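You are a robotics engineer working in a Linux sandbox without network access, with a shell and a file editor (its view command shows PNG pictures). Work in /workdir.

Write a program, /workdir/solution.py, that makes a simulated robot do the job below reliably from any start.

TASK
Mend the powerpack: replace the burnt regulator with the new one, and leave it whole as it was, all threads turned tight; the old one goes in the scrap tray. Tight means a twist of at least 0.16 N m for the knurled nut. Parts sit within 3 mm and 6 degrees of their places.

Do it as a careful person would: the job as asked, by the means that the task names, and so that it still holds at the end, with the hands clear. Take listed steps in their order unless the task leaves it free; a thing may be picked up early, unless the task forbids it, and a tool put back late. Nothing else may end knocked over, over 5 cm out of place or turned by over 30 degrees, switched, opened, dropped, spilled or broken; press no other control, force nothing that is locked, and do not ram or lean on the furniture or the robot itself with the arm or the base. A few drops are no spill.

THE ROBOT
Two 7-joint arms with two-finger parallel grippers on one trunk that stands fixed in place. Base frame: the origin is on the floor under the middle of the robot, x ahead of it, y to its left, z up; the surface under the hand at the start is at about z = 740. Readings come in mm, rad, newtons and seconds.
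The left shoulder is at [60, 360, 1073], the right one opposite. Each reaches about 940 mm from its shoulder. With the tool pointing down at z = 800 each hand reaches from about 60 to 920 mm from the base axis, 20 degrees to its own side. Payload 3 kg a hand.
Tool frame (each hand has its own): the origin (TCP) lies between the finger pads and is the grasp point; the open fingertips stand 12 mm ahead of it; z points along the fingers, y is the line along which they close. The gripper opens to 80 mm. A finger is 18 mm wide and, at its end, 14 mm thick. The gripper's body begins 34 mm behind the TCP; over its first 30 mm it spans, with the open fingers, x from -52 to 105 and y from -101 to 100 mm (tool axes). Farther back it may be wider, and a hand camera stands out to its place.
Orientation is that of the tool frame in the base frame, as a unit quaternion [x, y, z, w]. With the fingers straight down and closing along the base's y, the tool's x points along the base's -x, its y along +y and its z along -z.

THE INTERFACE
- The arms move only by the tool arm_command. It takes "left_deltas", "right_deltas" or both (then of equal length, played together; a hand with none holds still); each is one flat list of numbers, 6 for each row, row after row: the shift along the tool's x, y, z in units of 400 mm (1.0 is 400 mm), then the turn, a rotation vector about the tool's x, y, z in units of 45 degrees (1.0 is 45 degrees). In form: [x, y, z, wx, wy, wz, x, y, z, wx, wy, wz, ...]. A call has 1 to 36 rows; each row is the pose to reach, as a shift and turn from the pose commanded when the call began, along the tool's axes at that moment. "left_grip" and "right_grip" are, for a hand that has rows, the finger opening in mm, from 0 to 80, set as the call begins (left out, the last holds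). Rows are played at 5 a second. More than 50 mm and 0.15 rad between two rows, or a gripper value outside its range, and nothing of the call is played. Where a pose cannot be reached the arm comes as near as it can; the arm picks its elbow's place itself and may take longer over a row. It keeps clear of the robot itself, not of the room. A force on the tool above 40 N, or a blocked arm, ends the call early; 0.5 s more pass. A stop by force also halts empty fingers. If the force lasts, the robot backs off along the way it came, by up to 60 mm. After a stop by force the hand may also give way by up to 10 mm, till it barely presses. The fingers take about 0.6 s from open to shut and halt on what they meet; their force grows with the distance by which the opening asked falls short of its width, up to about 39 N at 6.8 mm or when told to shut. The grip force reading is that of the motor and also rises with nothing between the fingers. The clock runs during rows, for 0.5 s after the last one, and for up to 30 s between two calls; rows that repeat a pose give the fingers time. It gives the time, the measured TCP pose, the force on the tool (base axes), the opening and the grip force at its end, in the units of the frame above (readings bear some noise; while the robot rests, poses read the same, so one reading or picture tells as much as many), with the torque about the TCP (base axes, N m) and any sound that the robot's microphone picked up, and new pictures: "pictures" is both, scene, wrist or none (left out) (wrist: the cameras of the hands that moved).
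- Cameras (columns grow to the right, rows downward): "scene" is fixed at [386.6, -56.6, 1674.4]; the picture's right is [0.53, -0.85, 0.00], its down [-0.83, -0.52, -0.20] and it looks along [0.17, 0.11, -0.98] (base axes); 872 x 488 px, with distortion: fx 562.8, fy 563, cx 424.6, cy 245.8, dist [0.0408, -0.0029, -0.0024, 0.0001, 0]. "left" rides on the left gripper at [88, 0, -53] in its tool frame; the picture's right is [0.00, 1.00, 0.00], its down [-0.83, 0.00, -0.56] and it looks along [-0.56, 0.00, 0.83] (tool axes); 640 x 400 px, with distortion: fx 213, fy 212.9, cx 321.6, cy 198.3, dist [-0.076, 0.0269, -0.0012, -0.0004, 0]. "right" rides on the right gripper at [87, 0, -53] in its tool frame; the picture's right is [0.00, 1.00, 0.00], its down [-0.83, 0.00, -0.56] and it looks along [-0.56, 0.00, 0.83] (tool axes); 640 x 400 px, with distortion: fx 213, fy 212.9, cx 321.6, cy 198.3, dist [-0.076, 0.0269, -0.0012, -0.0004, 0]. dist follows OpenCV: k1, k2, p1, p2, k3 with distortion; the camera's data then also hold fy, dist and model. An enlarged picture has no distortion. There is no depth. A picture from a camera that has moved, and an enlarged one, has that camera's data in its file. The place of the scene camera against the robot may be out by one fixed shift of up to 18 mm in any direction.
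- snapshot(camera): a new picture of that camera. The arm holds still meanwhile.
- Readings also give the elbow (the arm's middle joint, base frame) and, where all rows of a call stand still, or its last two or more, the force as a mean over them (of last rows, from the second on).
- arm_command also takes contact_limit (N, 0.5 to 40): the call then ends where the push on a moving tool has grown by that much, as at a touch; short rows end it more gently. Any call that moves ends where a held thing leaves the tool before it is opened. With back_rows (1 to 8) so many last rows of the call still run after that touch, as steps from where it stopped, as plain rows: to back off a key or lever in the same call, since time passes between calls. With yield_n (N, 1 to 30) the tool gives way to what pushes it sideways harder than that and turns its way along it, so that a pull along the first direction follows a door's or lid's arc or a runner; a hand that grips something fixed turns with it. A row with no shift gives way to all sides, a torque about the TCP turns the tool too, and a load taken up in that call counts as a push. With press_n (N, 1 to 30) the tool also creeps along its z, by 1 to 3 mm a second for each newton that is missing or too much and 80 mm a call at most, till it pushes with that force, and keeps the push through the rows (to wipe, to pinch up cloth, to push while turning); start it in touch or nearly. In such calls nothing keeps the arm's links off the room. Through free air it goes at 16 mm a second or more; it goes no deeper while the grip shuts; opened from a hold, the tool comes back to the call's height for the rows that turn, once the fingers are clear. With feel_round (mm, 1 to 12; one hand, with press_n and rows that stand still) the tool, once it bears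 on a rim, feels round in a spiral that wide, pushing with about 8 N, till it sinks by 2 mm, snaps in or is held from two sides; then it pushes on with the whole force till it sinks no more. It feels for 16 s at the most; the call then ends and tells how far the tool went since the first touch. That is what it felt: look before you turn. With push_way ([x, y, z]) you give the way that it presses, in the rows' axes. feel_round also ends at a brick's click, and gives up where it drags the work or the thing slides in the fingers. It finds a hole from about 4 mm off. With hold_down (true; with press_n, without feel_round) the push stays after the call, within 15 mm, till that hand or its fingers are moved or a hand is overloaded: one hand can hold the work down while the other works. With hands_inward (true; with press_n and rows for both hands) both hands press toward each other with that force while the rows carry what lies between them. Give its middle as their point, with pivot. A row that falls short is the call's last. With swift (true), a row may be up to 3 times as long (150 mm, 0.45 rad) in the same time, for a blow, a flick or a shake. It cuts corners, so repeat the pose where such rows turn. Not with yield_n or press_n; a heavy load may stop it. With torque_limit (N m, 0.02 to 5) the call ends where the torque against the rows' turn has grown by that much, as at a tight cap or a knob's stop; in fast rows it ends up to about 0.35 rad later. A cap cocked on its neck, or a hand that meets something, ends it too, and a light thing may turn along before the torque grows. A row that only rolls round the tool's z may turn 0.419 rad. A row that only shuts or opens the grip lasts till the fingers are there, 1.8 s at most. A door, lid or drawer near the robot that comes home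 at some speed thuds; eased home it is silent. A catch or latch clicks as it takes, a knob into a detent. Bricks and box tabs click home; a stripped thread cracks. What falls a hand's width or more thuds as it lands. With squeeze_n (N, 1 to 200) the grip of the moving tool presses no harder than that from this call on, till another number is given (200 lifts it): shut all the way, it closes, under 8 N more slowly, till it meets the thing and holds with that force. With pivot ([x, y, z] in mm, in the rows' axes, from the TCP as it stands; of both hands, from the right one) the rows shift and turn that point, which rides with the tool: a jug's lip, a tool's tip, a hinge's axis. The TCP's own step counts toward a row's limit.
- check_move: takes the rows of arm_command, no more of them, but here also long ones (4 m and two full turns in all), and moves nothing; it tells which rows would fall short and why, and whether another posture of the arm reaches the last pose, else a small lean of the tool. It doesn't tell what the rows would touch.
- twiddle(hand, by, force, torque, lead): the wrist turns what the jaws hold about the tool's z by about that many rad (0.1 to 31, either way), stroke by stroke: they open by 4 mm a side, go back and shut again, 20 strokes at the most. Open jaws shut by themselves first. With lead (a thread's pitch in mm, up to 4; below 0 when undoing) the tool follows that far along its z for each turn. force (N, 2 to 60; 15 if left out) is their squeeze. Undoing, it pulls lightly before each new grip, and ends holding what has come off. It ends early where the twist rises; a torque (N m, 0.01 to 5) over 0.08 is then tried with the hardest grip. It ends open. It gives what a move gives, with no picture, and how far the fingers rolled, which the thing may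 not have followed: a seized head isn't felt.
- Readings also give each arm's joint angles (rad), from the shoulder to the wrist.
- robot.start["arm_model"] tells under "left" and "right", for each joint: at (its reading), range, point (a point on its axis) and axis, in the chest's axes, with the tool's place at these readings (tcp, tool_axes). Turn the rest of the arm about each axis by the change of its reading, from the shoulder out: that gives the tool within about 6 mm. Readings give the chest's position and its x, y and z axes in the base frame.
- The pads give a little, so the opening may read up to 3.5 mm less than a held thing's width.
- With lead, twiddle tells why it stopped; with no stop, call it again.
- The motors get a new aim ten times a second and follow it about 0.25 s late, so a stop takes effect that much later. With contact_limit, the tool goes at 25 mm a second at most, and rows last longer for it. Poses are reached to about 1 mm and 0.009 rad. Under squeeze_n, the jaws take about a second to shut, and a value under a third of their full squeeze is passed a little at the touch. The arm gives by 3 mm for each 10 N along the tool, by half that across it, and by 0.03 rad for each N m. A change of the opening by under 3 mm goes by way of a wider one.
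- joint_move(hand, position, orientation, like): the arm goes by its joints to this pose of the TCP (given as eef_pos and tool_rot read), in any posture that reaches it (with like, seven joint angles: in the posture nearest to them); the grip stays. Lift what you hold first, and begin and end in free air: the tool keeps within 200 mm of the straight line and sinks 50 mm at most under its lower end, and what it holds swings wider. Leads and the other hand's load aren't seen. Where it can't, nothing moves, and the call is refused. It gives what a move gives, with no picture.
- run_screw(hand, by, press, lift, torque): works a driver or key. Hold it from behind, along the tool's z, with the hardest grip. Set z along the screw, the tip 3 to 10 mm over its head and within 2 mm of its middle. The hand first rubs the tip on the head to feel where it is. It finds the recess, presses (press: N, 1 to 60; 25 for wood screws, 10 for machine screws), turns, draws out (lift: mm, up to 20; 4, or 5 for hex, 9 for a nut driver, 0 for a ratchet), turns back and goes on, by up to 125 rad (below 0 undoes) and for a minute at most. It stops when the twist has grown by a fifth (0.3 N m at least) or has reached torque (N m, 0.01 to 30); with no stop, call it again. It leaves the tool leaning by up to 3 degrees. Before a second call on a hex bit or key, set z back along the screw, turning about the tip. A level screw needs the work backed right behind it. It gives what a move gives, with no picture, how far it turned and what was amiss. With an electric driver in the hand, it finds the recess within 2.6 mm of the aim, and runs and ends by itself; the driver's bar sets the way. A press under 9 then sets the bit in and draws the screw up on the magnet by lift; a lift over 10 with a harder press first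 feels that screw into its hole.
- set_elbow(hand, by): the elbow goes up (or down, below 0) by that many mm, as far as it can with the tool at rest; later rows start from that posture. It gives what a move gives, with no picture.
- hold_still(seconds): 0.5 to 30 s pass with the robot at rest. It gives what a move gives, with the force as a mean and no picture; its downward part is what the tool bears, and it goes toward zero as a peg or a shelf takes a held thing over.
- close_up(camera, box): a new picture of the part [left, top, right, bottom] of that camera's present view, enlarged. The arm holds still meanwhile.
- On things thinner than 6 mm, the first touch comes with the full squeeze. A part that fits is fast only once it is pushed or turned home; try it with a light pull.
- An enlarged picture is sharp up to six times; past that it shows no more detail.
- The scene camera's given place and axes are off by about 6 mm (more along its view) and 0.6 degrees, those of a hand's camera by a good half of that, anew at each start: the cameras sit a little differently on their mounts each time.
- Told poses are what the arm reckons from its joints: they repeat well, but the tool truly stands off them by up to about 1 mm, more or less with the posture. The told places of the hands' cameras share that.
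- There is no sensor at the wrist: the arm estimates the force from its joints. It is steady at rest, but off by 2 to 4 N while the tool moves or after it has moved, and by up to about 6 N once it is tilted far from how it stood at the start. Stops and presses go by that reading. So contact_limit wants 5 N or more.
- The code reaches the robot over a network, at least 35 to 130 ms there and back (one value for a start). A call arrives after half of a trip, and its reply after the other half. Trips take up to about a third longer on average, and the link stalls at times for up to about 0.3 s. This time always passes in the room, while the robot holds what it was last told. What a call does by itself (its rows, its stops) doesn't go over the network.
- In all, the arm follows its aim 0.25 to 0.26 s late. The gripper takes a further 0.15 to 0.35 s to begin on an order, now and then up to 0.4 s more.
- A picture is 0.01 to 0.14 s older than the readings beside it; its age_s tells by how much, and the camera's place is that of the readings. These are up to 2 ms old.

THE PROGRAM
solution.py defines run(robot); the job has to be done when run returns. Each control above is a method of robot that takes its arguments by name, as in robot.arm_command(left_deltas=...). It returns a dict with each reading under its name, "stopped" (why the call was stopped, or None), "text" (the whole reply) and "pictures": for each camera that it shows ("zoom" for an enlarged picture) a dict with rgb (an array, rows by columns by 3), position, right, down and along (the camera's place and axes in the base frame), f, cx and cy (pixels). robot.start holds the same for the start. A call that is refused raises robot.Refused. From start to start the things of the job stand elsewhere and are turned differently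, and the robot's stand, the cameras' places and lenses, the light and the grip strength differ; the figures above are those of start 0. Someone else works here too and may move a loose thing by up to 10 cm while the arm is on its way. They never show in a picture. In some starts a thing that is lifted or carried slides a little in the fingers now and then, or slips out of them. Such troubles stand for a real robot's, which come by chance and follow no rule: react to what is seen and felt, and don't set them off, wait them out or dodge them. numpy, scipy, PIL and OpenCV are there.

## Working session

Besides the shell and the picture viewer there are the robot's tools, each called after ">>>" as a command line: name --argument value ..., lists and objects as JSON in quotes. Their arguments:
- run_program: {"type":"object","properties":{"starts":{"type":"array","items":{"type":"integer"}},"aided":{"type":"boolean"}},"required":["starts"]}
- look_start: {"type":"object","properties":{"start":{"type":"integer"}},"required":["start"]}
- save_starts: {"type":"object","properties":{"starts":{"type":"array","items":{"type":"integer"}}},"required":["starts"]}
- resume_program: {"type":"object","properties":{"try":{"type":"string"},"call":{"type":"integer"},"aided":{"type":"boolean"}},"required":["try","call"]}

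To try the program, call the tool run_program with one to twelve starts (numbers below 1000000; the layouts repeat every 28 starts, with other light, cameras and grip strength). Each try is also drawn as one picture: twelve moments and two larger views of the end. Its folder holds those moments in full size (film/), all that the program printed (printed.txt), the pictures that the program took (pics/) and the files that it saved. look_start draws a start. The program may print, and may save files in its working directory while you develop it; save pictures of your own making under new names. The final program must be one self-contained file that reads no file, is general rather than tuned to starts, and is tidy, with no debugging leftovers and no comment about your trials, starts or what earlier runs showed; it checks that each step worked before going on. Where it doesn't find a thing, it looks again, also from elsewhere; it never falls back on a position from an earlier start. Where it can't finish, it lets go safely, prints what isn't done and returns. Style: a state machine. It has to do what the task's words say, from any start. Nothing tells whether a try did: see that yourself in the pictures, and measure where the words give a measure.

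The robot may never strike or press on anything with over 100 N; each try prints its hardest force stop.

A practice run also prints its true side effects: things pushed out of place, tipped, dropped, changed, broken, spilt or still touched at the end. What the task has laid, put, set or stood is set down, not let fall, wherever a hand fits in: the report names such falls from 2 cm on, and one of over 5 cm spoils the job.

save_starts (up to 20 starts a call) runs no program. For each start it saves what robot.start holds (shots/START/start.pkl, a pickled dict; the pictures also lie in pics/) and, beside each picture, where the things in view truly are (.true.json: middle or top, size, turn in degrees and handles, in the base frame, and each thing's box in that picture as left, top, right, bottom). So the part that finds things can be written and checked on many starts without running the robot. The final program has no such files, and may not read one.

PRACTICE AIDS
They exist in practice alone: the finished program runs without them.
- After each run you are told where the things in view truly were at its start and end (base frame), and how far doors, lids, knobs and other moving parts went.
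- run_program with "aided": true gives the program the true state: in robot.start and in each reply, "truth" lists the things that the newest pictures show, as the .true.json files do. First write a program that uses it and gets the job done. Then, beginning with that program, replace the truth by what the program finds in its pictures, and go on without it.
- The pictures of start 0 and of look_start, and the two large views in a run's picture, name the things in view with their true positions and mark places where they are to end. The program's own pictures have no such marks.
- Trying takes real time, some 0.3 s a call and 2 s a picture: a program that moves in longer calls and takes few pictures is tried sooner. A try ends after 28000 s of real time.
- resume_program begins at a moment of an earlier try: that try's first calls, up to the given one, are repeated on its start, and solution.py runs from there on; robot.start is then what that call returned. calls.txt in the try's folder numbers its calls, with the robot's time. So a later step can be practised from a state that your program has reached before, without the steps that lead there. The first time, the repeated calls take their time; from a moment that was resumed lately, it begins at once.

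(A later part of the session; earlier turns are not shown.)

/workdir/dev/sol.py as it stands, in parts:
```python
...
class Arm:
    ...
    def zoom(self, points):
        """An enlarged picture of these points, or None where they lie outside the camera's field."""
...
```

```bash
cd /workdir; python3 dev/sum.py runs/038_start1 runs/038_start2 | cut -c1-230 | head -90; grep -n "PLACE_OFF\|PACK_GRASP" runs/038_*/log.txt | head -40
```

```text
### 038_start1 1001.5 #805 END real 1594
   LIFT_COVER #143 l 19 {cl: 8} [726.7 177.4 871.7] yaw 137 F [-0.2 -0.1 -0.4] Tz -0.09 gap 0.0 26.7 J[0.2 0.7 0.1 1.6 -0.1 0.9 -0.4] E[314 303 1270] STOP row 9 (left hand): the held thing left the tool; the commanded pose i
   LIFT_COVER #143 !!!!! SETBACK the left arm stopped lowering the cover: row 9 (left hand): the held thing left the tool; the commanded pose is now the measured one
   LIFT_COVER #146 glance cover share 0.83/122 m51 step [5.4 -6.1 0.3] 1.3 ERR [-3.5 5.0 0.3] yaw -0.2 tilt 0.2/0
   FIT_NEW #197 TRUTH moved powerpack base [639.0, -39.0, 776.0] -177.0 -> [639.0, -39.0, 787.0] -177.0 0
   FIT_NEW #198 TRUTH moved powerpack base [639.0, -39.0, 787.0] -177.0 -> [662.0, -19.0, 788.0] -177.0 0
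   FIT_NEW #199 TRUTH moved powerpack base [662.0, -19.0, 788.0] -177.0 -> [662.0, -19.0, 776.0] -177.0 0
   FIT_SINK #250 TRUTH moved powerpack base [662.0, -20.0, 776.0] -177.0 -> [664.0, -20.0, 785.0] -178.0 4
   FIT_SINK #250 TRUTH moved new regulator [617.0, -21.0, 769.0] -177.0 -> [619.0, -21.0, 775.0] -178.0 4
   FIT_SINK #251 TRUTH moved powerpack base [664.0, -20.0, 785.0] -178.0 -> [679.0, 7.0, 784.0] -178.0 4
   FIT_SINK #251 TRUTH moved new regulator [619.0, -21.0, 775.0] -178.0 -> [634.0, 5.0, 774.0] -178.0 4
   FIT_SINK #256 glance powerpack base share 0.46/122 NONE m4 step [5.4 -0.1 0.2] -0.3 ERR [1.9 0.3 5.6] yaw 0.2 tilt 0.9/0
   FIT_SINK #258 !!!!! SETBACK the powerpack base was not where it had been seen
   FIT_COVER #286 TRUTH moved powerpack cover [748.0, 164.0, 773.0] 129.0 -> [663.0, 203.0, 773.0] 129.0 0
   FIT_COVER #287 glance cover share 0.05/132 NONE m-50 step [-0.4 0.0 -0.1] -0.4 ERR [85.4 -39.2 0.4] yaw -0.6 tilt 0.1/0
   FIT_COVER #289 !!!!! SETBACK the cover was not where it had been seen
   START_NUT #339 TRUTH moved powerpack base [683.0, 6.0, 781.0] -178.0 -> [706.0, 26.0, 781.0] -177.0 4
   START_NUT #339 TRUTH moved new regulator [638.0, 5.0, 771.0] -178.0 -> [661.0, 24.0, 771.0] -177.0 4
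   START_NUT #339 TRUTH moved heat sink [637.0, 4.0, 790.0] -178.0 -> [660.0, 23.0, 790.0] -177.0 4
   START_NUT #383 !!!!! SETBACK no hand can move the knurled nut from where it lies
   START_NUT #391 l 4 {} [660.7 24.5 835.8] yaw -177 F [-0.4 -0.5 -0.4] Tz -0.12 gap 0.0 19.7 J[0.5 0.7 0.1 1.6 -0.1 0.8 0.6] E[301 236 1256] STOP row 2 (left hand): the held thing left the tool; the commanded pose is now t
   START_NUT #391 !!!!! SETBACK the left arm stopped lifting the cover: row 2 (left hand): the held thing left the tool; the commanded pose is now the measured one
   START_NUT #396 glance knurled nut share 0.17/46 NONE m-13 step [-7.0 8.5 -0.0] 0.0 ERR [338.3 14.2 -0.0] yaw 0.0 tilt 0.0/0
   START_NUT #397 glance knurled nut share 0.15/47 NONE m-12 step [1.7 13.5 0.1] -0.0 ERR [389.9 358.6 0.1] yaw 0.0 tilt 0.0/0
   START_NUT #398 glance knurled nut share 0.00/47 NONE m-inf step [0.0 0.0 0.0] 0.0 ERR [407.2 326.0 0.0] yaw 0.0 tilt 0.0/0
   START_NUT #411 !!!!! SETBACK no hand can move the knurled nut from where it lies
   START_NUT #472 !!!!! SETBACK no hand can move the knurled nut from where it lies
   START_NUT #474 glance knurled nut share 0.13/46 NONE m-15 step [-6.1 10.6 -0.0] 0.0 ERR [336.0 12.1 -0.0] yaw 0.0 tilt 0.0/0
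   START_NUT #475 glance knurled nut share 0.00/46 NONE m-inf step [0.0 0.0 0.0] 0.0 ERR [418.8 315.4 0.0] yaw 0.0 tilt 0.0/0
   START_NUT #476 glance knurled nut share 0.17/47 NONE m-12 step [1.2 13.3 0.1] -0.0 ERR [390.3 358.4 0.1] yaw 0.0 tilt 0.0/0
   START_NUT #538 !!!!! SETBACK no hand can move the knurled nut from where it lies
   START_NUT #540 glance knurled nut share 0.15/46 NONE m-13 step [-7.2 9.6 -0.0] 0.0 ERR [333.9 11.2 -0.0] yaw 0.0 tilt 0.0/0
   START_NUT #541 glance knurled nut share 0.00/46 NONE m-inf step [0.0 0.0 0.0] 0.0 ERR [419.9 317.5 0.0] yaw 0.0 tilt 0.0/0
   START_NUT #542 glance knurled nut share 0.11/47 NONE m-16 step [11.2 4.0 0.1] 0.0 ERR [407.8 340.6 0.1] yaw 0.0 tilt 0.0/0
   START_NUT #605 !!!!! SETBACK no hand can move the knurled nut from where it lies
   START_NUT #607 glance knurled nut share 0.17/47 NONE m-15 step [-15.0 1.7 -0.1] 0.0 ERR [327.2 3.3 -0.1] yaw 0.0 tilt 0.0/0
   START_NUT #608 glance knurled nut share 0.17/47 NONE m-13 step [5.4 11.9 0.1] -0.0 ERR [388.2 359.1 0.1] yaw 0.0 tilt 0.0/0
   START_NUT #609 glance knurled nut share 0.22/46 NONE m-10 step [0.7 16.6 0.0] 0.0 ERR [264.4 50.0 0.0] yaw 0.0 tilt 0.0/0
   START_NUT #671 !!!!! SETBACK no hand can move the knurled nut from where it lies
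   START_NUT #673 glance knurled nut share 0.20/46 NONE m-14 step [-6.4 8.8 -0.0] -0.0 ERR [336.9 12.5 -0.0] yaw 0.0 tilt 0.0/0
   START_NUT #674 glance knurled nut share 0.13/47 NONE m-14 step [-1.0 12.1 0.0] -0.0 ERR [421.0 327.5 0.0] yaw 0.0 tilt 0.0/0
   START_NUT #675 glance knurled nut share 0.15/47 NONE m-13 step [3.5 11.2 0.1] -0.0 ERR [389.5 358.5 0.1] yaw 0.0 tilt 0.0/0
   START_NUT #737 !!!!! SETBACK no hand can move the knurled nut from where it lies
   START_NUT #739 glance knurled nut share 0.11/47 NONE m-14 step [1.7 12.3 0.1] -0.0 ERR [417.4 329.9 0.1] yaw 0.0 tilt 0.0/0
   START_NUT #740 glance knurled nut share 0.18/44 NONE m-12 step [-10.1 7.7 -0.1] 0.0 ERR [333.1 11.4 -0.1] yaw 0.0 tilt 0.0/0
   START_NUT #741 glance knurled nut share 0.13/47 NONE m-15 step [12.5 1.6 0.1] -0.0 ERR [407.0 340.3 0.1] yaw 0.0 tilt 0.0/0
   START_NUT #803 !!!!! SETBACK no hand can move the knurled nut from where it lies
   elbow 999 set_elbow 2
### 038_start2  420.7 #450 END real 739
   SCRAP_OLD #153 l 6 {cl: 12} [680.9 -47.6 807.0] yaw -141 F [-1.2 0.5 -0.2] Tz 0.24 gap 0.0 3.8 J[0.4 1.0 0.2 1.3 -0.2 0.9 1.4] E[332 221 1188] STOP row 6 (left hand): the held thing left the tool; the commanded pose is n
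   SCRAP_OLD #154 !!!!! SETBACK the burnt regulator has slipped from the fingers
   SCRAP_OLD #154 load burnt regulator share 0.76/75 step [0.0 0.0 0.0] [0.0 0.0 0.0] ERR [0.3 -0.4 73.3] yaw 0.2 tilt 0.4/0
   FIT_NEW #190 !!!!! SETBACK the fingers did not close on the powerpack base
   FIT_NEW #199 !!!!! SETBACK the fingers did not close on the powerpack base
   FIT_NEW #208 glance heat sink share 0.20/94 NONE m-19 step [1.7 0.6 -0.0] 1.3 ERR [173.0 -71.7 -0.0] yaw 89.6 tilt 0.0/0
   FIT_NEW #209 glance heat sink share 0.12/124 NONE m-35 step [2.8 5.0 0.0] 7.2 ERR [132.9 357.0 0.0] yaw 95.6 tilt 0.0/0
   FIT_NEW #210 glance heat sink share 0.12/94 NONE m-28 step [-7.1 10.9 -0.0] 26.6 ERR [173.3 108.2 -0.0] yaw -50.1 tilt 0.0/0
   FIT_NEW #213 glance heat sink share 0.20/94 NONE m-19 step [1.7 0.6 -0.0] 1.2 ERR [173.0 -71.8 -0.0] yaw 89.6 tilt 0.0/0
   FIT_NEW #214 glance heat sink share 0.13/124 NONE m-34 step [5.0 7.0 -0.0] 7.4 ERR [133.0 356.9 -0.0] yaw 95.8 tilt 0.0/0
   FIT_NEW #215 glance heat sink share 0.12/102 NONE m-31 step [-4.1 6.8 -0.0] -2.1 ERR [176.3 104.1 -0.0] yaw -78.7 tilt 0.0/0
   FIT_NEW #218 glance heat sink share 0.64/116 m28 step [-1.9 0.5 -0.1] 1.1 ERR [-0.0 0.7 -0.1] yaw -0.5 tilt 0.1/0
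   FIT_NEW #219 glance heat sink share 0.19/102 NONE m-22 step [-11.0 -3.3 -0.0] 1.2 ERR [175.3 -52.4 -0.0] yaw 89.5 tilt 0.0/0
   FIT_NEW #220 glance heat sink share 0.12/124 NONE m-36 step [0.8 -6.0 -0.0] 7.3 ERR [48.0 263.5 -0.0] yaw 95.6 tilt 0.0/0
   FIT_NEW #227 glance scrap tray share 0.19/43 NONE m-9 step [-0.2 0.2 -0.1] -0.2 ERR [43.9 40.3 -0.1] yaw -0.4 tilt 0.0/0
   FIT_NEW #228 glance scrap tray share 0.11/44 NONE m-13 step [-0.1 -0.2 0.0] 2.2 ERR [-49.6 -53.2 0.0] yaw 2.0 tilt 0.0/0
   FIT_NEW #234 !!!!! SETBACK the fingers did not close on the powerpack base
   FIT_NEW #243 glance heat sink share 0.21/94 NONE m-19 step [-6.3 10.5 0.0] 1.3 ERR [165.1 -61.9 0.0] yaw 89.6 tilt 0.1/0
   FIT_NEW #244 glance heat sink share 0.15/92 NONE m-26 step [-8.4 2.9 -0.0] -9.4 ERR [171.9 100.2 -0.0] yaw -86.1 tilt 0.0/0
   FIT_NEW #245 glance heat sink share 0.10/124 NONE m-37 step [4.3 -1.7 0.0] -7.6 ERR [134.5 350.3 0.0] yaw -84.2 tilt 0.0/0
   FIT_NEW #248 glance heat sink share 0.20/94 NONE m-19 step [1.5 0.7 -0.0] 1.2 ERR [172.9 -71.7 -0.0] yaw 89.6 tilt 0.0/0
   FIT_NEW #249 glance heat sink share 0.14/102 NONE m-29 step [-4.2 6.5 -0.0] -2.5 ERR [176.2 103.8 -0.0] yaw -79.2 tilt 0.0/0
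   FIT_NEW #250 glance heat sink share 0.12/82 NONE m-23 step [8.9 8.9 0.1] 7.5 ERR [277.2 443.2 0.1] yaw 5.8 tilt 0.0/0
   FIT_NEW #253 glance heat sink share 0.63/116 m27 step [-2.6 0.8 -0.0] 1.1 ERR [-0.8 1.0 -0.0] yaw -0.5 tilt 0.1/0
   FIT_NEW #254 glance heat sink share 0.21/102 NONE m-21 step [-3.6 3.5 0.0] 1.4 ERR [180.6 -47.7 0.0] yaw 89.7 tilt 0.1/0
   FIT_NEW #255 glance heat sink share 0.10/101 NONE m-32 step [2.6 14.9 0.0] 6.5 ERR [416.2 81.8 0.0] yaw 94.8 tilt 0.0/0
   FIT_NEW #262 glance scrap tray share 0.25/44 NONE m-7 step [-7.2 -7.2 -0.1] -0.1 ERR [37.0 32.9 -0.1] yaw -0.3 tilt 0.0/0
   FIT_NEW #263 glance scrap tray share 0.00/44 NONE m-inf step [-0.7 -0.7 -0.0] 1.7 ERR [-50.1 -53.8 -0.0] yaw 1.5 tilt 0.0/0
   FIT_NEW #269 !!!!! SETBACK the fingers did not close on the powerpack base
   FIT_NEW #278 glance heat sink share 0.21/94 NONE m-18 step [1.7 0.5 -0.0] 1.3 ERR [173.1 -71.9 -0.0] yaw 89.6 tilt 0.0/0
   FIT_NEW #279 glance heat sink share 0.13/92 NONE m-26 step [-7.5 4.1 -0.0] -7.4 ERR [172.8 101.4 -0.0] yaw -84.1 tilt 0.0/0
   FIT_NEW #280 glance heat sink share 0.12/124 NONE m-36 step [8.9 -5.4 -0.0] -7.5 ERR [137.0 344.5 -0.0] yaw -84.2 tilt 0.0/0
   FIT_NEW #283 glance heat sink share 0.20/94 NONE m-19 step [1.8 0.5 -0.1] 1.3 ERR [173.1 -71.9 -0.1] yaw 89.6 tilt 0.0/0
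   FIT_NEW #284 glance heat sink share 0.14/98 NONE m-28 step [-6.0 5.5 -0.0] -10.6 ERR [174.4 102.8 -0.0] yaw -87.3 tilt 0.0/0
   FIT_NEW #285 glance heat sink share 0.12/124 NONE m-35 step [4.7 7.1 -0.0] 7.3 ERR [132.7 357.0 -0.0] yaw 95.6 tilt 0.0/0
   FIT_NEW #288 glance heat sink share 0.63/116 m27 step [-2.1 0.6 -0.1] 1.1 ERR [-0.3 0.8 -0.1] yaw -0.6 tilt 0.1/0
   FIT_NEW #289 glance heat sink share 0.19/102 NONE m-23 step [-6.7 8.1 -0.0] 1.2 ERR [177.5 -43.1 -0.0] yaw 89.6 tilt 0.1/0
   FIT_NEW #290 glance heat sink share 0.16/124 NONE m-32 step [7.2 0.5 0.0] -7.6 ERR [52.3 267.9 0.0] yaw -84.2 tilt 0.0/0
   FIT_NEW #297 glance scrap tray share 0.20/44 NONE m-9 step [-12.0 -2.9 -0.1] 7.5 ERR [36.4 32.9 -0.1] yaw -0.2 tilt 0.0/0
   FIT_NEW #298 glance scrap tray share 0.00/44 NONE m-inf step [-0.0 -0.6 -0.0] 1.7 ERR [-49.5 -53.6 -0.0] yaw 1.5 tilt 0.0/0
   FIT_NEW #304 !!!!! SETBACK the fingers did not close on the powerpack base
runs/038_start1/log.txt:208: 248.0 #189 PLACE_OFF new regulator [-24 -18]
runs/038_start1/log.txt:209: 248.0 #189 PACK_GRASP powerpack base left turn 180 lean 30 cost 17 to go [-24.0 -18.1 -0.1 0.0 0.0 0.0]
runs/038_start1/log.txt:272: 325.5 #243 PLACE_OFF heat sink [-16 -25]
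runs/038_start1/log.txt:273: 325.5 #243 PACK_GRASP powerpack base left turn 180 lean 30 cost 19 to go [-16.2 -25.2 0.0 0.0 0.0 0.0]
runs/038_start1/log.txt:380: 436.2 #331 PLACE_OFF knurled nut [-24 -18]
runs/038_start1/log.txt:381: 436.2 #331 PACK_GRASP powerpack base left turn 180 lean 30 cost 15 to go [-23.8 -18.2 0.0 0.0 0.0 0.0]
runs/038_start2/log.txt:204: 238.0 #182 PLACE_OFF new regulator [-15 26]
runs/038_start2/log.txt:205: 238.0 #182 PACK_GRASP powerpack base right turn 0 lean -20 cost 11 to go [-15.4 25.7 0.0 0.0 0.0 0.0]
runs/038_start2/log.txt:219: 258.2 #193 PLACE_OFF new regulator [-6 29]
runs/038_start2/log.txt:220: 258.2 #193 PACK_GRASP powerpack base right turn 0 lean -10 cost 4 to go [-5.8 29.4 0.0 0.0 0.0 0.0]
runs/038_start2/log.txt:258: 275.5 #228 PLACE_OFF new regulator [-6 29]
runs/038_start2/log.txt:259: 275.5 #228 PACK_GRASP powerpack base right turn 0 lean -10 cost 4 to go [-5.8 29.4 -0.0 0.0 0.0 0.0]
runs/038_start2/log.txt:297: 297.2 #263 PLACE_OFF new regulator [-6 29]
runs/038_start2/log.txt:298: 297.2 #263 PACK_GRASP powerpack base right turn 0 lean -10 cost 4 to go [-5.8 29.4 -0.0 0.0 0.0 0.0]
runs/038_start2/log.txt:336: 318.2 #298 PLACE_OFF new regulator [-6 29]
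runs/038_start2/log.txt:337: 318.2 #298 PACK_GRASP powerpack base right turn 0 lean -10 cost 4 to go [-5.8 29.4 -0.0 0.0 0.0 0.0]
runs/038_start2/log.txt:375: 339.2 #333 PLACE_OFF new regulator [-6 29]
runs/038_start2/log.txt:376: 339.2 #333 PACK_GRASP powerpack base right turn 0 lean -10 cost 4 to go [-5.8 29.4 -0.0 0.0 0.0 0.0]
runs/038_start2/log.txt:414: 359.4 #368 PLACE_OFF new regulator [-6 29]
runs/038_start2/log.txt:415: 359.4 #368 PACK_GRASP powerpack base right turn 0 lean -10 cost 4 to go [-5.7 29.5 -0.0 0.0 0.0 0.0]
runs/038_start2/log.txt:453: 379.8 #403 PLACE_OFF new regulator [-6 29]
runs/038_start2/log.txt:454: 379.8 #403 PACK_GRASP powerpack base right turn 0 lean -10 cost 4 to go [-5.7 29.5 -0.0 0.0 0.0 0.0]
runs/038_start2/log.txt:492: 400.4 #438 PLACE_OFF new regulator [-6 29]
runs/038_start2/log.txt:493: 400.4 #438 PACK_GRASP powerpack base right turn 0 lean -10 cost 4 to go [-5.7 29.5 -0.0 0.0 0.0 0.0]
runs/038_start5/log.txt:204: 234.6 #184 PLACE_OFF new regulator [-26 -15]
runs/038_start5/log.txt:205: 234.6 #184 PACK_GRASP powerpack base right turn 0 lean -10 cost 7 to go [-26.0 -14.9 0.0 0.0 0.0 0.0]
runs/038_start8/log.txt:12:   0.0 #7 PACK_GRASP knurled nut left turn -90 lean -10 cost 5 to go [-3.6 -41.8 0.0 0.0 0.0 -14.9]
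runs/038_start8/log.txt:218: 263.0 #199 PLACE_OFF new regulator [-119 -11]
runs/038_start8/log.txt:221: 263.0 #199 PLACE_OFF new regulator [-119 -11]
runs/038_start8/log.txt:245: 275.3 #220 PLACE_OFF new regulator [54 26]
runs/038_start8/log.txt:269: 287.3 #241 PLACE_OFF new regulator [54 26]
runs/038_start8/log.txt:293: 299.2 #262 PLACE_OFF new regulator [54 26]
runs/038_start8/log.txt:317: 311.1 #283 PLACE_OFF new regulator [54 26]
runs/038_start8/log.txt:341: 322.8 #304 PLACE_OFF new regulator [54 26]
runs/038_start8/log.txt:365: 334.3 #325 PLACE_OFF new regulator [54 26]
runs/038_start8/log.txt:389: 345.4 #346 PLACE_OFF new regulator [54 26]
```

```bash
cd /workdir; sed -n '205,226p;270,292p;378,400p' runs/038_start1/log.txt | cut -c1-260; echo; sed -n '204,228p' runs/038_start2/log.txt | cut -c1-260; echo; sed -n '204,222p' runs/038_start5/log.txt | cut -c1-260
```

```text
 248.0 #188 glance burnt regulator share 0.88/75  m35 step [-0.4 0.4 0.0] -0.0 ERR [0.1 0.3 0.2] yaw -0.3 tilt 0.0/0  
 248.0 #189 glance scrap tray share 0.77/44  m16 step [0.0 0.4 -0.1] 0.0 ERR [-0.4 0.3 0.1] yaw -0.2 tilt 0.1/0  
 248.0 #189 ===== FIT_NEW turns 6.00 real 411
 248.0 #189 PLACE_OFF new regulator [-24 -18]
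 248.0 #189 PACK_GRASP powerpack base left turn 180 lean 30 cost 17 to go [-24.0 -18.1 -0.1 0.0 0.0 0.0]
 254.6 #190   l 22 {'left_grip': 77.0} [629.0 7.0 861.2] yaw 73 F [0.1 0.6 0.9] Tz -0.10 gap 77.5 0.0 J[0.5 0.7 0.2 1.6 -0.5 1.1 -0.9] E[289 222 1261]   
 257.2 #191   l 10 {} [686.2 -37.2 867.3] yaw 2 F [0.4 0.5 1.5] Tz -0.12 gap 77.5 0.1 J[0.4 0.7 0.2 1.7 -1.0 0.5 -1.7] E[303 241 1255]   
 257.2 #192 glance powerpack base share 0.94/122  m66 step [-0.5 -0.8 -0.0] 0.0 ERR [-0.5 -0.8 0.1] yaw 0.0 tilt 0.1/0  
 258.9 #193   l 4 {} [686.5 -37.5 819.2] yaw 3 F [0.6 -0.9 1.6] Tz -0.05 gap 77.5 0.1 J[0.4 0.8 0.2 1.6 -1.0 0.5 -1.7] E[316 230 1228]   
 258.9 #194 glance powerpack base share 0.91/95  m48 step [-0.3 -0.1 -0.2] -0.1 ERR [-0.8 -0.9 -0.2] yaw -0.1 tilt 0.2/0  
 260.8 #195   l 6 {'contact_limit': 8} [686.7 -37.5 797.2] yaw 3 F [0.8 -0.8 1.7] Tz -0.08 gap 77.5 0.0 J[0.4 0.9 0.2 1.6 -1.1 0.4 -1.7] E[322 225 1215]   
 262.0 #196   l 1 {'squeeze_n': 200, 'left_grip': 0.0} [686.6 -37.2 797.2] yaw 3 F [-0.8 2.3 3.2] Tz 0.09 gap 69.8 36.9 J[0.4 0.9 0.2 1.6 -1.1 0.4 -1.7] E[321 225 1215]   
 263.9 #197    TRUTH moved powerpack base [639.0, -39.0, 776.0] -177.0 -> [639.0, -39.0, 787.0] -177.0 0
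 263.9 #197   l 6 {} [686.3 -37.0 808.1] yaw 3 F [1.6 -0.5 -12.8] Tz -0.07 gap 69.8 37.3 J[0.4 0.8 0.2 1.6 -1.1 0.5 -1.7] E[319 228 1222]   
 266.2 #198    TRUTH moved powerpack base [639.0, -39.0, 787.0] -177.0 -> [662.0, -19.0, 788.0] -177.0 0
 266.2 #198   l 8 {} [710.1 -17.1 808.9] yaw 3 F [0.5 -0.9 -12.5] Tz -0.04 gap 69.8 37.2 J[0.4 0.9 0.2 1.6 -1.0 0.4 -1.7] E[327 238 1216]   
 269.2 #199    TRUTH moved powerpack base [662.0, -19.0, 788.0] -177.0 -> [662.0, -19.0, 776.0] -177.0 0
 269.2 #199   l 12 {'contact_limit': 10} [710.0 -17.4 797.3] yaw 3 F [2.4 0.5 -8.6] Tz -0.07 gap 69.8 36.6 J[0.4 0.9 0.2 1.6 -1.0 0.4 -1.7] E[330 236 1208]  STOP stopped in row 12 (left hand): the force on the tool changed by as much as was asked; the  
 270.9 #200   l 1 {'left_grip': 79.0} [709.9 -17.7 797.7] yaw 3 F [0.9 -0.3 1.1] Tz -0.10 gap 79.0 0.1 J[0.4 0.9 0.2 1.6 -1.0 0.4 -1.7] E[331 237 1208]   
 272.4 #201   l 3 {'contact_limit': 10} [709.6 -17.5 818.8] yaw 3 F [1.2 -0.4 0.2] Tz -0.19 gap 79.0 0.1 J[0.4 0.8 0.2 1.6 -1.0 0.5 -1.7] E[324 239 1222]   
 273.4 #202   l 2 {} [709.2 -17.6 866.8] yaw 3 F [1.0 -0.4 0.0] Tz -0.23 gap 79.0 0.0 J[0.3 0.8 0.2 1.6 -1.0 0.5 -1.8] E[312 250 1249]   
 273.4 #203 glance powerpack base share 0.94/122  m66 step [0.3 -0.6 -0.3] -0.1 ERR [-0.2 -0.4 0.4] yaw -0.3 tilt 0.1/0  
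 325.5 #243 glance new regulator share 0.92/75  m37 step [0.2 0.2 0.2] 0.0 ERR [-0.5 -0.6 0.6] yaw -0.2 tilt 0.1/0  REL [-0.22 -0.23 0.18 0.09 0.17 0.00]
 325.5 #243 ===== FIT_SINK turns 6.00 real 511
 325.5 #243 PLACE_OFF heat sink [-16 -25]
 325.5 #243 PACK_GRASP powerpack base left turn 180 lean 30 cost 19 to go [-16.2 -25.2 0.0 0.0 0.0 0.0]
 327.6 #244   l 4 {'left_grip': 77.0} [709.4 -18.1 866.5] yaw 3 F [0.2 0.2 0.7] Tz -0.15 gap 77.5 0.1 J[0.3 0.8 0.3 1.6 -1.0 0.5 -1.8] E[315 254 1247]   
 327.6 #245 glance powerpack base share 0.89/122  m59 step [-0.2 -0.5 -0.2] -0.0 ERR [-0.3 -0.2 0.2] yaw -0.3 tilt 0.1/0  
 329.2 #246   l 4 {} [710.0 -17.6 818.0] yaw 3 F [0.6 0.1 1.2] Tz -0.11 gap 77.5 0.1 J[0.4 0.9 0.2 1.6 -1.0 0.5 -1.7] E[327 243 1220]   
 329.2 #247 glance powerpack base share 0.86/92  m42 step [-0.1 0.0 -0.0] -0.0 ERR [-0.4 -0.1 0.2] yaw -0.3 tilt 0.2/0  
 331.2 #248   l 6 {'contact_limit': 8} [709.7 -17.8 796.0] yaw 2 F [1.3 -0.4 1.7] Tz -0.03 gap 77.5 0.0 J[0.4 0.9 0.2 1.6 -1.1 0.4 -1.7] E[332 239 1207]   
 333.2 #249   l 1 {'squeeze_n': 200, 'left_grip': 0.0} [709.6 -17.7 796.0] yaw 2 F [1.3 -0.7 1.5] Tz 0.21 gap 69.8 37.2 J[0.4 0.9 0.2 1.6 -1.1 0.4 -1.7] E[332 239 1207]   
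 335.0 #250    TRUTH moved powerpack base [662.0, -20.0, 776.0] -177.0 -> [664.0, -20.0, 785.0] -178.0 4
 335.0 #250    TRUTH moved new regulator [617.0, -21.0, 769.0] -177.0 -> [619.0, -21.0, 775.0] -178.0 4
 335.0 #250   l 6 {} [710.2 -17.8 808.3] yaw 2 F [1.5 -0.9 -11.6] Tz -0.20 gap 69.8 36.9 J[0.4 0.9 0.2 1.6 -1.1 0.4 -1.7] E[329 240 1215]   
 337.2 #251    TRUTH moved powerpack base [664.0, -20.0, 785.0] -178.0 -> [679.0, 7.0, 784.0] -178.0 4
 337.2 #251    TRUTH moved new regulator [619.0, -21.0, 775.0] -178.0 -> [634.0, 5.0, 774.0] -178.0 4
 337.2 #251   l 8 {} [725.8 8.1 807.4] yaw 2 F [0.4 -1.9 -11.4] Tz -0.02 gap 69.8 36.6 J[0.3 0.9 0.2 1.6 -1.1 0.4 -1.8] E[335 253 1213]   
 339.7 #252   l 12 {'contact_limit': 10} [726.2 9.5 801.5] yaw 2 F [1.1 0.0 -11.2] Tz -0.09 gap 69.8 37.2 J[0.3 0.9 0.2 1.6 -1.0 0.4 -1.8] E[337 254 1209]  STOP stopped in row 9 (left hand): the force on the tool changed by as much as was asked; the c 
 341.2 #253   l 1 {'left_grip': 79.0} [725.5 8.0 801.6] yaw 3 F [2.2 -1.4 1.4] Tz 0.04 gap 79.0 0.1 J[0.3 0.9 0.2 1.6 -1.1 0.4 -1.8] E[336 251 1210]   
 342.6 #254   l 3 {'contact_limit': 10} [725.2 8.9 824.1] yaw 3 F [1.0 -0.8 0.3] Tz -0.20 gap 79.0 0.1 J[0.3 0.8 0.2 1.6 -1.0 0.4 -1.8] E[331 256 1224]   
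 343.7 #255   l 2 {} [724.6 8.5 871.3] yaw 3 F [0.4 0.6 0.2] Tz -0.15 gap 79.0 0.0 J[0.3 0.7 0.3 1.6 -1.0 0.5 -1.9] E[318 266 1250]   
 343.7 #256 glance powerpack base share 0.46/122 NONE m4 step [5.4 -0.1 0.2] -0.3 ERR [1.9 0.3 5.6] yaw 0.2 tilt 0.9/0  
 343.7 #258 glance powerpack base share 0.86/122  m56 step [-1.0 -1.3 0.1] 2.5 ERR [-0.4 -0.7 0.1] yaw 0.5 tilt 0.1/0  
 343.7 #258 spot powerpack base 0.86/56[681 6 740] ERR [-0.4 -0.7 0.1] yaw 0.5 tilt 0.1/0
 436.2 #330   l 2 {} [720.0 190.4 877.5] yaw 153 F [-0.2 -1.1 0.5] Tz -0.14 gap 49.4 0.1 J[0.2 0.6 0.1 1.7 -0.1 0.8 -0.2] E[309 312 1279]   
 436.2 #331 glance cover share 1.00/144  m86 step [1.2 -0.7 0.2] -0.0 ERR [1.2 0.0 0.2] yaw -0.4 tilt 0.1/0  
 436.2 #331 PLACE_OFF knurled nut [-24 -18]
 436.2 #331 PACK_GRASP powerpack base left turn 180 lean 30 cost 15 to go [-23.8 -18.2 0.0 0.0 0.0 0.0]
 442.1 #332   l 23 {'left_grip': 77.0} [729.1 8.5 867.5] yaw 2 F [0.4 0.8 2.1] Tz -0.14 gap 77.5 0.0 J[0.2 0.8 0.3 1.6 -1.0 0.5 -1.9] E[323 269 1244]   
 442.1 #333 glance powerpack base share 0.82/122  m51 step [-1.3 0.0 0.2] -0.2 ERR [-0.7 -0.7 0.2] yaw 0.5 tilt 0.1/0  
 443.7 #334   l 4 {} [727.4 8.3 819.5] yaw 3 F [1.2 0.2 1.6] Tz -0.13 gap 77.5 0.0 J[0.3 0.9 0.2 1.6 -1.1 0.4 -1.8] E[335 259 1218]   
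 443.7 #335 glance powerpack base share 0.90/96  m47 step [0.4 0.0 -0.1] -0.0 ERR [-0.3 -0.6 0.1] yaw 0.5 tilt 0.2/0  
 445.7 #336   l 6 {'contact_limit': 8} [728.5 8.6 796.6] yaw 3 F [0.4 0.2 2.4] Tz -0.11 gap 77.5 0.0 J[0.3 0.9 0.2 1.5 -1.1 0.4 -1.8] E[340 255 1204]   
 447.4 #337   l 1 {'squeeze_n': 200, 'left_grip': 0.0} [728.4 8.7 796.8] yaw 2 F [-0.8 3.8 2.3] Tz -0.14 gap 69.8 36.7 J[0.3 0.9 0.2 1.5 -1.1 0.4 -1.8] E[340 255 1204]   
 449.2 #338   l 6 {} [729.4 8.5 804.8] yaw 2 F [-0.3 2.2 -8.4] Tz -0.39 gap 69.8 36.5 J[0.3 0.9 0.2 1.5 -1.1 0.4 -1.8] E[338 255 1209]   
 451.4 #339    TRUTH moved powerpack base [683.0, 6.0, 781.0] -178.0 -> [706.0, 26.0, 781.0] -177.0 4
 451.4 #339    TRUTH moved new regulator [638.0, 5.0, 771.0] -178.0 -> [661.0, 24.0, 771.0] -177.0 4
 451.4 #339    TRUTH moved heat sink [637.0, 4.0, 790.0] -178.0 -> [660.0, 23.0, 790.0] -177.0 4
 451.4 #339   l 8 {} [752.8 27.9 805.5] yaw 3 F [-0.3 -2.1 -9.3] Tz 0.11 gap 69.8 37.0 J[0.3 0.9 0.2 1.5 -1.0 0.4 -1.8] E[346 266 1199]   
 454.5 #340   l 12 {'contact_limit': 10} [754.4 28.2 797.0] yaw 2 F [5.2 1.2 6.9] Tz 0.01 gap 69.8 36.8 J[0.3 0.9 0.2 1.5 -1.0 0.4 -1.9] E[349 266 1192]   
 456.5 #341   l 1 {'left_grip': 79.0} [754.5 28.2 797.2] yaw 2 F [1.0 0.0 2.2] Tz -0.05 gap 79.0 0.0 J[0.3 0.9 0.2 1.5 -1.0 0.4 -1.9] E[349 266 1192]   
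 458.0 #342   l 3 {'contact_limit': 10} [752.3 28.6 813.7] yaw 3 F [1.4 -0.4 -0.2] Tz -0.20 gap 79.0 0.2 J[0.2 0.9 0.2 1.5 -1.0 0.4 -1.9] E[345 269 1205]   
 459.0 #343   l 2 {} [751.5 27.5 861.3] yaw 2 F [1.7 -0.8 0.0] Tz -0.06 gap 79.0 0.1 J[0.2 0.8 0.3 1.6 -1.0 0.5 -1.9] E[333 277 1232]   
 459.0 #344 glance powerpack base share 0.86/122  m56 step [0.3 -0.2 -0.3] 0.2 ERR [-0.7 -0.1 0.2] yaw -0.3 tilt 0.2/0  
 459.0 #344 plan knurled nut left turn 0 lean 0 skew 0 cost 0  [455 -46 740]
 464.3 #345   l 21 {'left_grip': 32.0} [455.9 -46.0 846.6] yaw 137 F [1.5 -0.6 0.8] Tz -0.01 gap 31.7 0.0 J[0.5 0.4 0.3 2.2 -0.2 0.6 0.2] E[222 239 1329]   
 464.3 #346 glance knurled nut share 0.89/46  m22 step [-0.1 0.5 0.1] 0.0 ERR [0.6 -0.2 0.2] yaw 0.0 tilt 0.0/0  

 238.0 #182 PLACE_OFF new regulator [-15 26]
 238.0 #182 PACK_GRASP powerpack base right turn 0 lean -20 cost 11 to go [-15.4 25.7 0.0 0.0 0.0 0.0]
 243.8 #183   l 22 {} [304.1 272.2 1146.1] yaw -150 F [-1.0 -0.4 -0.2] Tz 0.04 gap 42.3 0.0 J[0.0 -1.0 0.2 2.7 0.2 1.5 0.6] E[-170 343 1304]   
 244.8 #184   SET_ELBOW left [304.3 272.1 1146.2] J[0.1 -1.0 0.2 2.7 0.1 1.5 0.7] E[-165 371 1310]  []
 249.6 #185   r 21 {'right_grip': 77.0} [751.4 12.9 865.3] yaw -141 F [0.3 0.2 0.8] Tz 0.03 gap 76.6 0.1 J[0.4 0.8 0.1 1.4 -0.1 0.5 -0.2] E[327 -243 1221]   
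 249.6 #186 glance powerpack base share 0.83/90  m39 step [0.3 1.2 0.5] -0.3 ERR [-0.3 0.7 0.1] yaw -0.2 tilt 0.1/0  
 251.1 #187   r 4 {} [752.2 13.8 817.8] yaw -141 F [-0.1 -0.2 -0.4] Tz 0.08 gap 76.6 0.1 J[0.4 0.9 0.1 1.4 -0.1 0.5 -0.2] E[338 -237 1193]   
 251.1 #188 glance powerpack base share 0.78/94  m35 step [-0.2 -0.4 0.1] 0.1 ERR [-0.5 0.4 0.2] yaw -0.1 tilt 0.0/0  
 253.0 #189   r 6 {'contact_limit': 8} [751.9 12.4 797.0] yaw -141 F [-0.4 0.8 0.3] Tz 0.09 gap 76.6 0.0 J[0.4 1.0 0.1 1.4 -0.1 0.4 -0.2] E[342 -235 1181]   
 254.7 #190   r 1 {'squeeze_n': 200, 'right_grip': 0.0} [751.9 12.3 797.1] yaw -141 F [-1.1 1.9 0.7] Tz 0.27 gap 70.0 37.0 J[0.4 1.0 0.1 1.4 -0.1 0.4 -0.2] E[342 -235 1181]   
 254.7 #190 !!!!! SETBACK the fingers did not close on the powerpack base
 255.8 #191   r 1 {'right_grip': 79.0} [751.9 12.3 797.0] yaw -141 F [-1.5 0.3 0.8] Tz 0.00 gap 79.1 0.2 J[0.4 1.0 0.1 1.4 -0.1 0.4 -0.2] E[342 -235 1181]   
 257.3 #192   r 3 {'contact_limit': 10} [751.9 12.4 818.6] yaw -141 F [-0.4 1.8 -1.2] Tz -0.25 gap 79.1 0.1 J[0.4 0.9 0.1 1.4 -0.1 0.4 -0.2] E[338 -238 1194]   
 258.2 #193   r 2 {} [751.6 12.2 866.0] yaw -141 F [-0.4 -0.5 0.4] Tz -0.07 gap 79.1 0.0 J[0.4 0.8 0.1 1.5 -0.0 0.5 -0.2] E[325 -241 1222]   
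 258.2 #193 ===== FIT_NEW turns 6.00 real 395
 258.2 #193 PLACE_OFF new regulator [-6 29]
 258.2 #193 PACK_GRASP powerpack base right turn 0 lean -10 cost 4 to go [-5.8 29.4 0.0 0.0 0.0 0.0]
 259.9 #194   r 2 {'right_grip': 77.0} [752.0 12.2 865.8] yaw -141 F [0.3 1.2 -1.2] Tz -0.05 gap 79.1 0.0 J[0.4 0.9 0.1 1.3 -0.1 0.8 -0.2] E[330 -230 1202]   
 259.9 #195 glance powerpack base share 0.81/100  m41 step [0.3 0.5 0.4] 0.1 ERR [-0.2 0.9 0.6] yaw -0.1 tilt 0.1/0  
 261.5 #196   r 4 {} [752.1 13.8 818.1] yaw -141 F [-1.3 1.0 0.7] Tz -0.08 gap 79.1 0.0 J[0.4 1.0 0.1 1.2 -0.1 0.7 -0.2] E[339 -225 1176]   
 261.5 #197 glance powerpack base share 0.85/100  m45 step [-0.3 -0.8 -0.6] -0.0 ERR [-0.6 0.1 0.0] yaw -0.1 tilt 0.0/0  
 263.3 #198   r 6 {'contact_limit': 8} [752.0 12.4 796.0] yaw -141 F [1.4 0.4 -1.3] Tz 0.12 gap 79.1 0.1 J[0.4 1.0 0.1 1.2 -0.1 0.7 -0.2] E[343 -224 1163]   
 264.8 #199   r 1 {'squeeze_n': 200, 'right_grip': 0.0} [751.9 12.4 795.9] yaw -141 F [-0.7 0.3 0.5] Tz 0.06 gap 70.0 36.8 J[0.4 1.0 0.1 1.2 -0.1 0.7 -0.2] E[343 -224 1163]   
 264.8 #199 !!!!! SETBACK the fingers did not close on the powerpack base
 266.0 #200   r 1 {'right_grip': 79.0} [751.9 12.4 795.9] yaw -141 F [-0.5 1.3 0.3] Tz -0.06 gap 79.1 0.0 J[0.4 1.0 0.1 1.2 -0.1 0.7 -0.2] E[343 -224 1163]   

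 234.6 #184 PLACE_OFF new regulator [-26 -15]
 234.6 #184 PACK_GRASP powerpack base right turn 0 lean -10 cost 7 to go [-26.0 -14.9 0.0 0.0 0.0 0.0]
 239.9 #185   l 17 {} [304.6 269.2 1152.2] yaw -150 F [1.0 -2.2 0.6] Tz -0.15 gap 48.3 0.0 J[0.2 -1.0 0.1 2.7 0.1 1.5 0.8] E[-155 401 1315]   
 240.8 #186   SET_ELBOW left [304.7 269.3 1152.0] J[0.2 -1.0 0.1 2.7 0.1 1.5 0.8] E[-155 401 1316]  []
 245.3 #187   r 20 {'right_grip': 77.0} [770.3 -35.2 865.9] yaw -150 F [1.2 -2.0 0.8] Tz 0.15 gap 76.8 0.2 J[0.2 0.9 0.3 1.3 -0.3 0.8 0.1] E[348 -276 1202]   
 245.3 #188 glance powerpack base share 0.86/98  m44 step [-0.4 1.2 -0.5] 0.2 ERR [-0.1 0.6 -0.8] yaw 0.4 tilt 0.1/0  
 246.8 #189   r 4 {} [770.2 -33.6 817.1] yaw -150 F [1.1 -2.7 3.5] Tz 0.08 gap 76.8 0.1 J[0.2 1.0 0.3 1.3 -0.3 0.7 0.1] E[357 -270 1175]   
 246.8 #190 glance powerpack base share 0.87/98  m46 step [-0.2 -0.0 -0.2] 0.1 ERR [-0.2 0.6 -1.0] yaw 0.4 tilt 0.0/0  
 248.6 #191   r 6 {'contact_limit': 8} [770.2 -33.8 794.0] yaw -150 F [2.1 -0.1 1.6] Tz 0.19 gap 76.8 0.0 J[0.2 1.0 0.3 1.2 -0.3 0.7 0.1] E[360 -268 1162]   
 250.3 #192   r 1 {'squeeze_n': 200, 'right_grip': 0.0} [770.9 -33.4 794.1] yaw -150 F [1.0 0.2 3.8] Tz 0.27 gap 69.9 41.1 J[0.2 1.1 0.3 1.2 -0.3 0.7 0.1] E[361 -268 1161]   
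 252.2 #193    TRUTH moved powerpack base [729.0, -59.0, 776.0] -150.0 -> [729.0, -60.0, 787.0] -150.0 1
 252.2 #193   r 6 {} [770.8 -34.2 805.8] yaw -150 F [-0.8 0.0 -10.9] Tz 0.10 gap 69.9 41.6 J[0.2 1.0 0.3 1.3 -0.3 0.7 0.1] E[358 -270 1171]   
 254.3 #194    TRUTH moved powerpack base [729.0, -60.0, 787.0] -150.0 -> [745.0, -35.0, 788.0] -150.0 1
 254.3 #194   r 8 {} [786.6 -9.4 806.7] yaw -150 F [2.7 -1.9 -10.9] Tz 0.09 gap 69.9 41.9 J[0.3 1.1 0.3 1.1 -0.3 0.8 0.1] E[361 -252 1138]   
 257.4 #195    TRUTH moved powerpack base [745.0, -35.0, 788.0] -150.0 -> [745.0, -35.0, 776.0] -150.0 0
 257.4 #195   r 12 {'contact_limit': 10} [786.4 -9.0 794.2] yaw -149 F [1.9 -2.3 -10.2] Tz 0.10 gap 69.9 41.9 J[0.3 1.2 0.3 1.0 -0.3 0.8 0.0] E[362 -249 1127]  STOP stopped in row 12 (right hand): the force on the tool changed by as much as was asked; the 
 258.5 #196   r 1 {'right_grip': 79.0} [786.3 -9.3 794.9] yaw -149 F [1.1 -1.8 2.9] Tz 0.16 gap 79.0 0.1 J[0.3 1.1 0.3 1.0 -0.3 0.8 0.0] E[362 -251 1130]   
 259.9 #197   r 3 {'contact_limit': 10} [786.3 -9.3 817.1] yaw -149 F [1.5 -0.3 1.9] Tz -0.02 gap 79.0 0.1 J[0.3 1.1 0.3 1.1 -0.3 0.8 0.0] E[360 -253 1144]   
 260.9 #198   r 2 {} [785.9 -8.9 863.7] yaw -150 F [0.6 -1.8 0.6] Tz 0.06 gap 79.0 0.0 J[0.3 1.0 0.3 1.1 -0.3 0.9 0.0] E[354 -256 1171]   
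```

View /workdir/runs/038_start1/film.png

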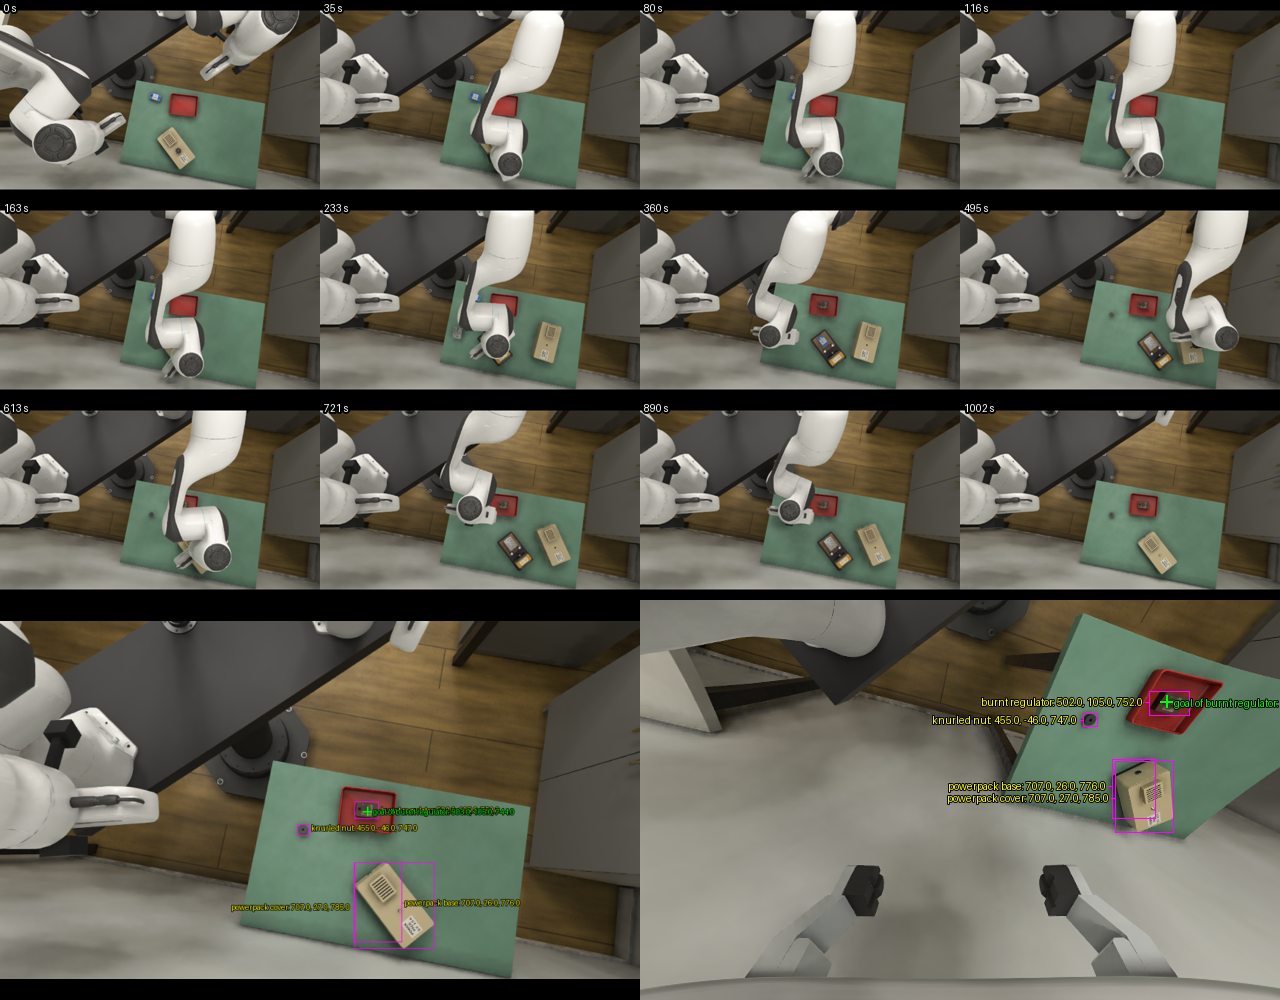

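```bash
cd /workdir; ls runs/038_start1/pics | sed -n '1,400p' | tr '\n' ' ' | cut -c1-1500; grep -n "" runs/038_start1/calls.txt | sed -n '190,196p' | cut -c1-150
```

```text
000_left.json 000_left.png 000_right.json 000_right.png 000_scene.json 000_scene.png 001_zoom.json 001_zoom.png 002_zoom.json 002_zoom.png 003_left.json 003_left.png 004_right.json 004_right.png 005_zoom.json 005_zoom.png 006_zoom.json 006_zoom.png 007_zoom.json 007_zoom.png 012_zoom.json 012_zoom.png 013_zoom.json 013_zoom.png 015_zoom.json 015_zoom.png 148_zoom.json 148_zoom.png 150_zoom.json 150_zoom.png 153_zoom.json 153_zoom.png 158_zoom.json 158_zoom.png 160_zoom.json 160_zoom.png 163_zoom.json 163_zoom.png 168_zoom.json 168_zoom.png 170_zoom.json 170_zoom.png 174_left.json 174_left.png 175_zoom.json 175_zoom.png 177_zoom.json 177_zoom.png 179_zoom.json 179_zoom.png 180_zoom.json 180_zoom.png 182_zoom.json 182_zoom.png 188_zoom.json 188_zoom.png 190_zoom.json 190_zoom.png 192_zoom.json 192_zoom.png 198_zoom.json 198_zoom.png 200_zoom.json 200_zoom.png 201_zoom.json 201_zoom.png 203_zoom.json 203_zoom.png 209_zoom.json 209_zoom.png 211_zoom.json 211_zoom.png 213_zoom.json 213_zoom.png 215_zoom.json 215_zoom.png 221_zoom.json 221_zoom.png 222_zoom.json 222_zoom.png 225_zoom.json 225_zoom.png 228_zoom.json 228_zoom.png 238_zoom.json 238_zoom.png 240_zoom.json 240_zoom.png 242_zoom.json 242_zoom.png 247_zoom.json 247_zoom.png 249_zoom.json 249_zoom.png 252_zoom.json 252_zoom.png 257_zoom.json 257_zoom.png 259_zoom.json 259_zoom.png 261_zoom.json 261_zoom.png 263_zoom.json 263_zoom.png 269_zoom.json 269_zoom.png 271_zoom.json 271_zoom.png 272_zoom.json 272_zoom.png 274_zoom.
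190:190 254.6 s arm_command
191:191 257.2 s arm_command
192:192 257.3 s close_up
193:193 258.9 s arm_command
194:194 258.9 s close_up
195:195 260.8 s arm_command
196:196 262.0 s arm_command
```

```bash
cd /workdir; python3 - <<'E'
import json,glob,numpy as np
from PIL import Image
out=[]
for f in sorted(glob.glob('runs/038_start1/pics/*zoom.json')):
    j=json.load(open(f)); p=np.array(j['position'])
    if abs(p[1]+35)<25 and p[0]>720: out.append(f); print(f,p)
ims=[Image.open(f.replace('.json','.png')) for f in out[:4]]
w,h=ims[0].size
m=Image.new('RGB',(2*w,2*h))
for i,im in enumerate(ims): m.paste(im,((i%2)*w,(i//2)*h))
m.save('view/basegrip.png'); print(m.size)
E
```

```text
runs/038_start1/pics/225_zoom.json [734.2 -35.1 956.4]
runs/038_start1/pics/228_zoom.json [734.7 -35.2 907.7]
runs/038_start1/pics/238_zoom.json [757.3 -15.2 955.8]
runs/038_start1/pics/283_zoom.json [757.6 -15.8 954.7]
runs/038_start1/pics/285_zoom.json [758.2 -15.2 906.8]
(1280, 794)
```

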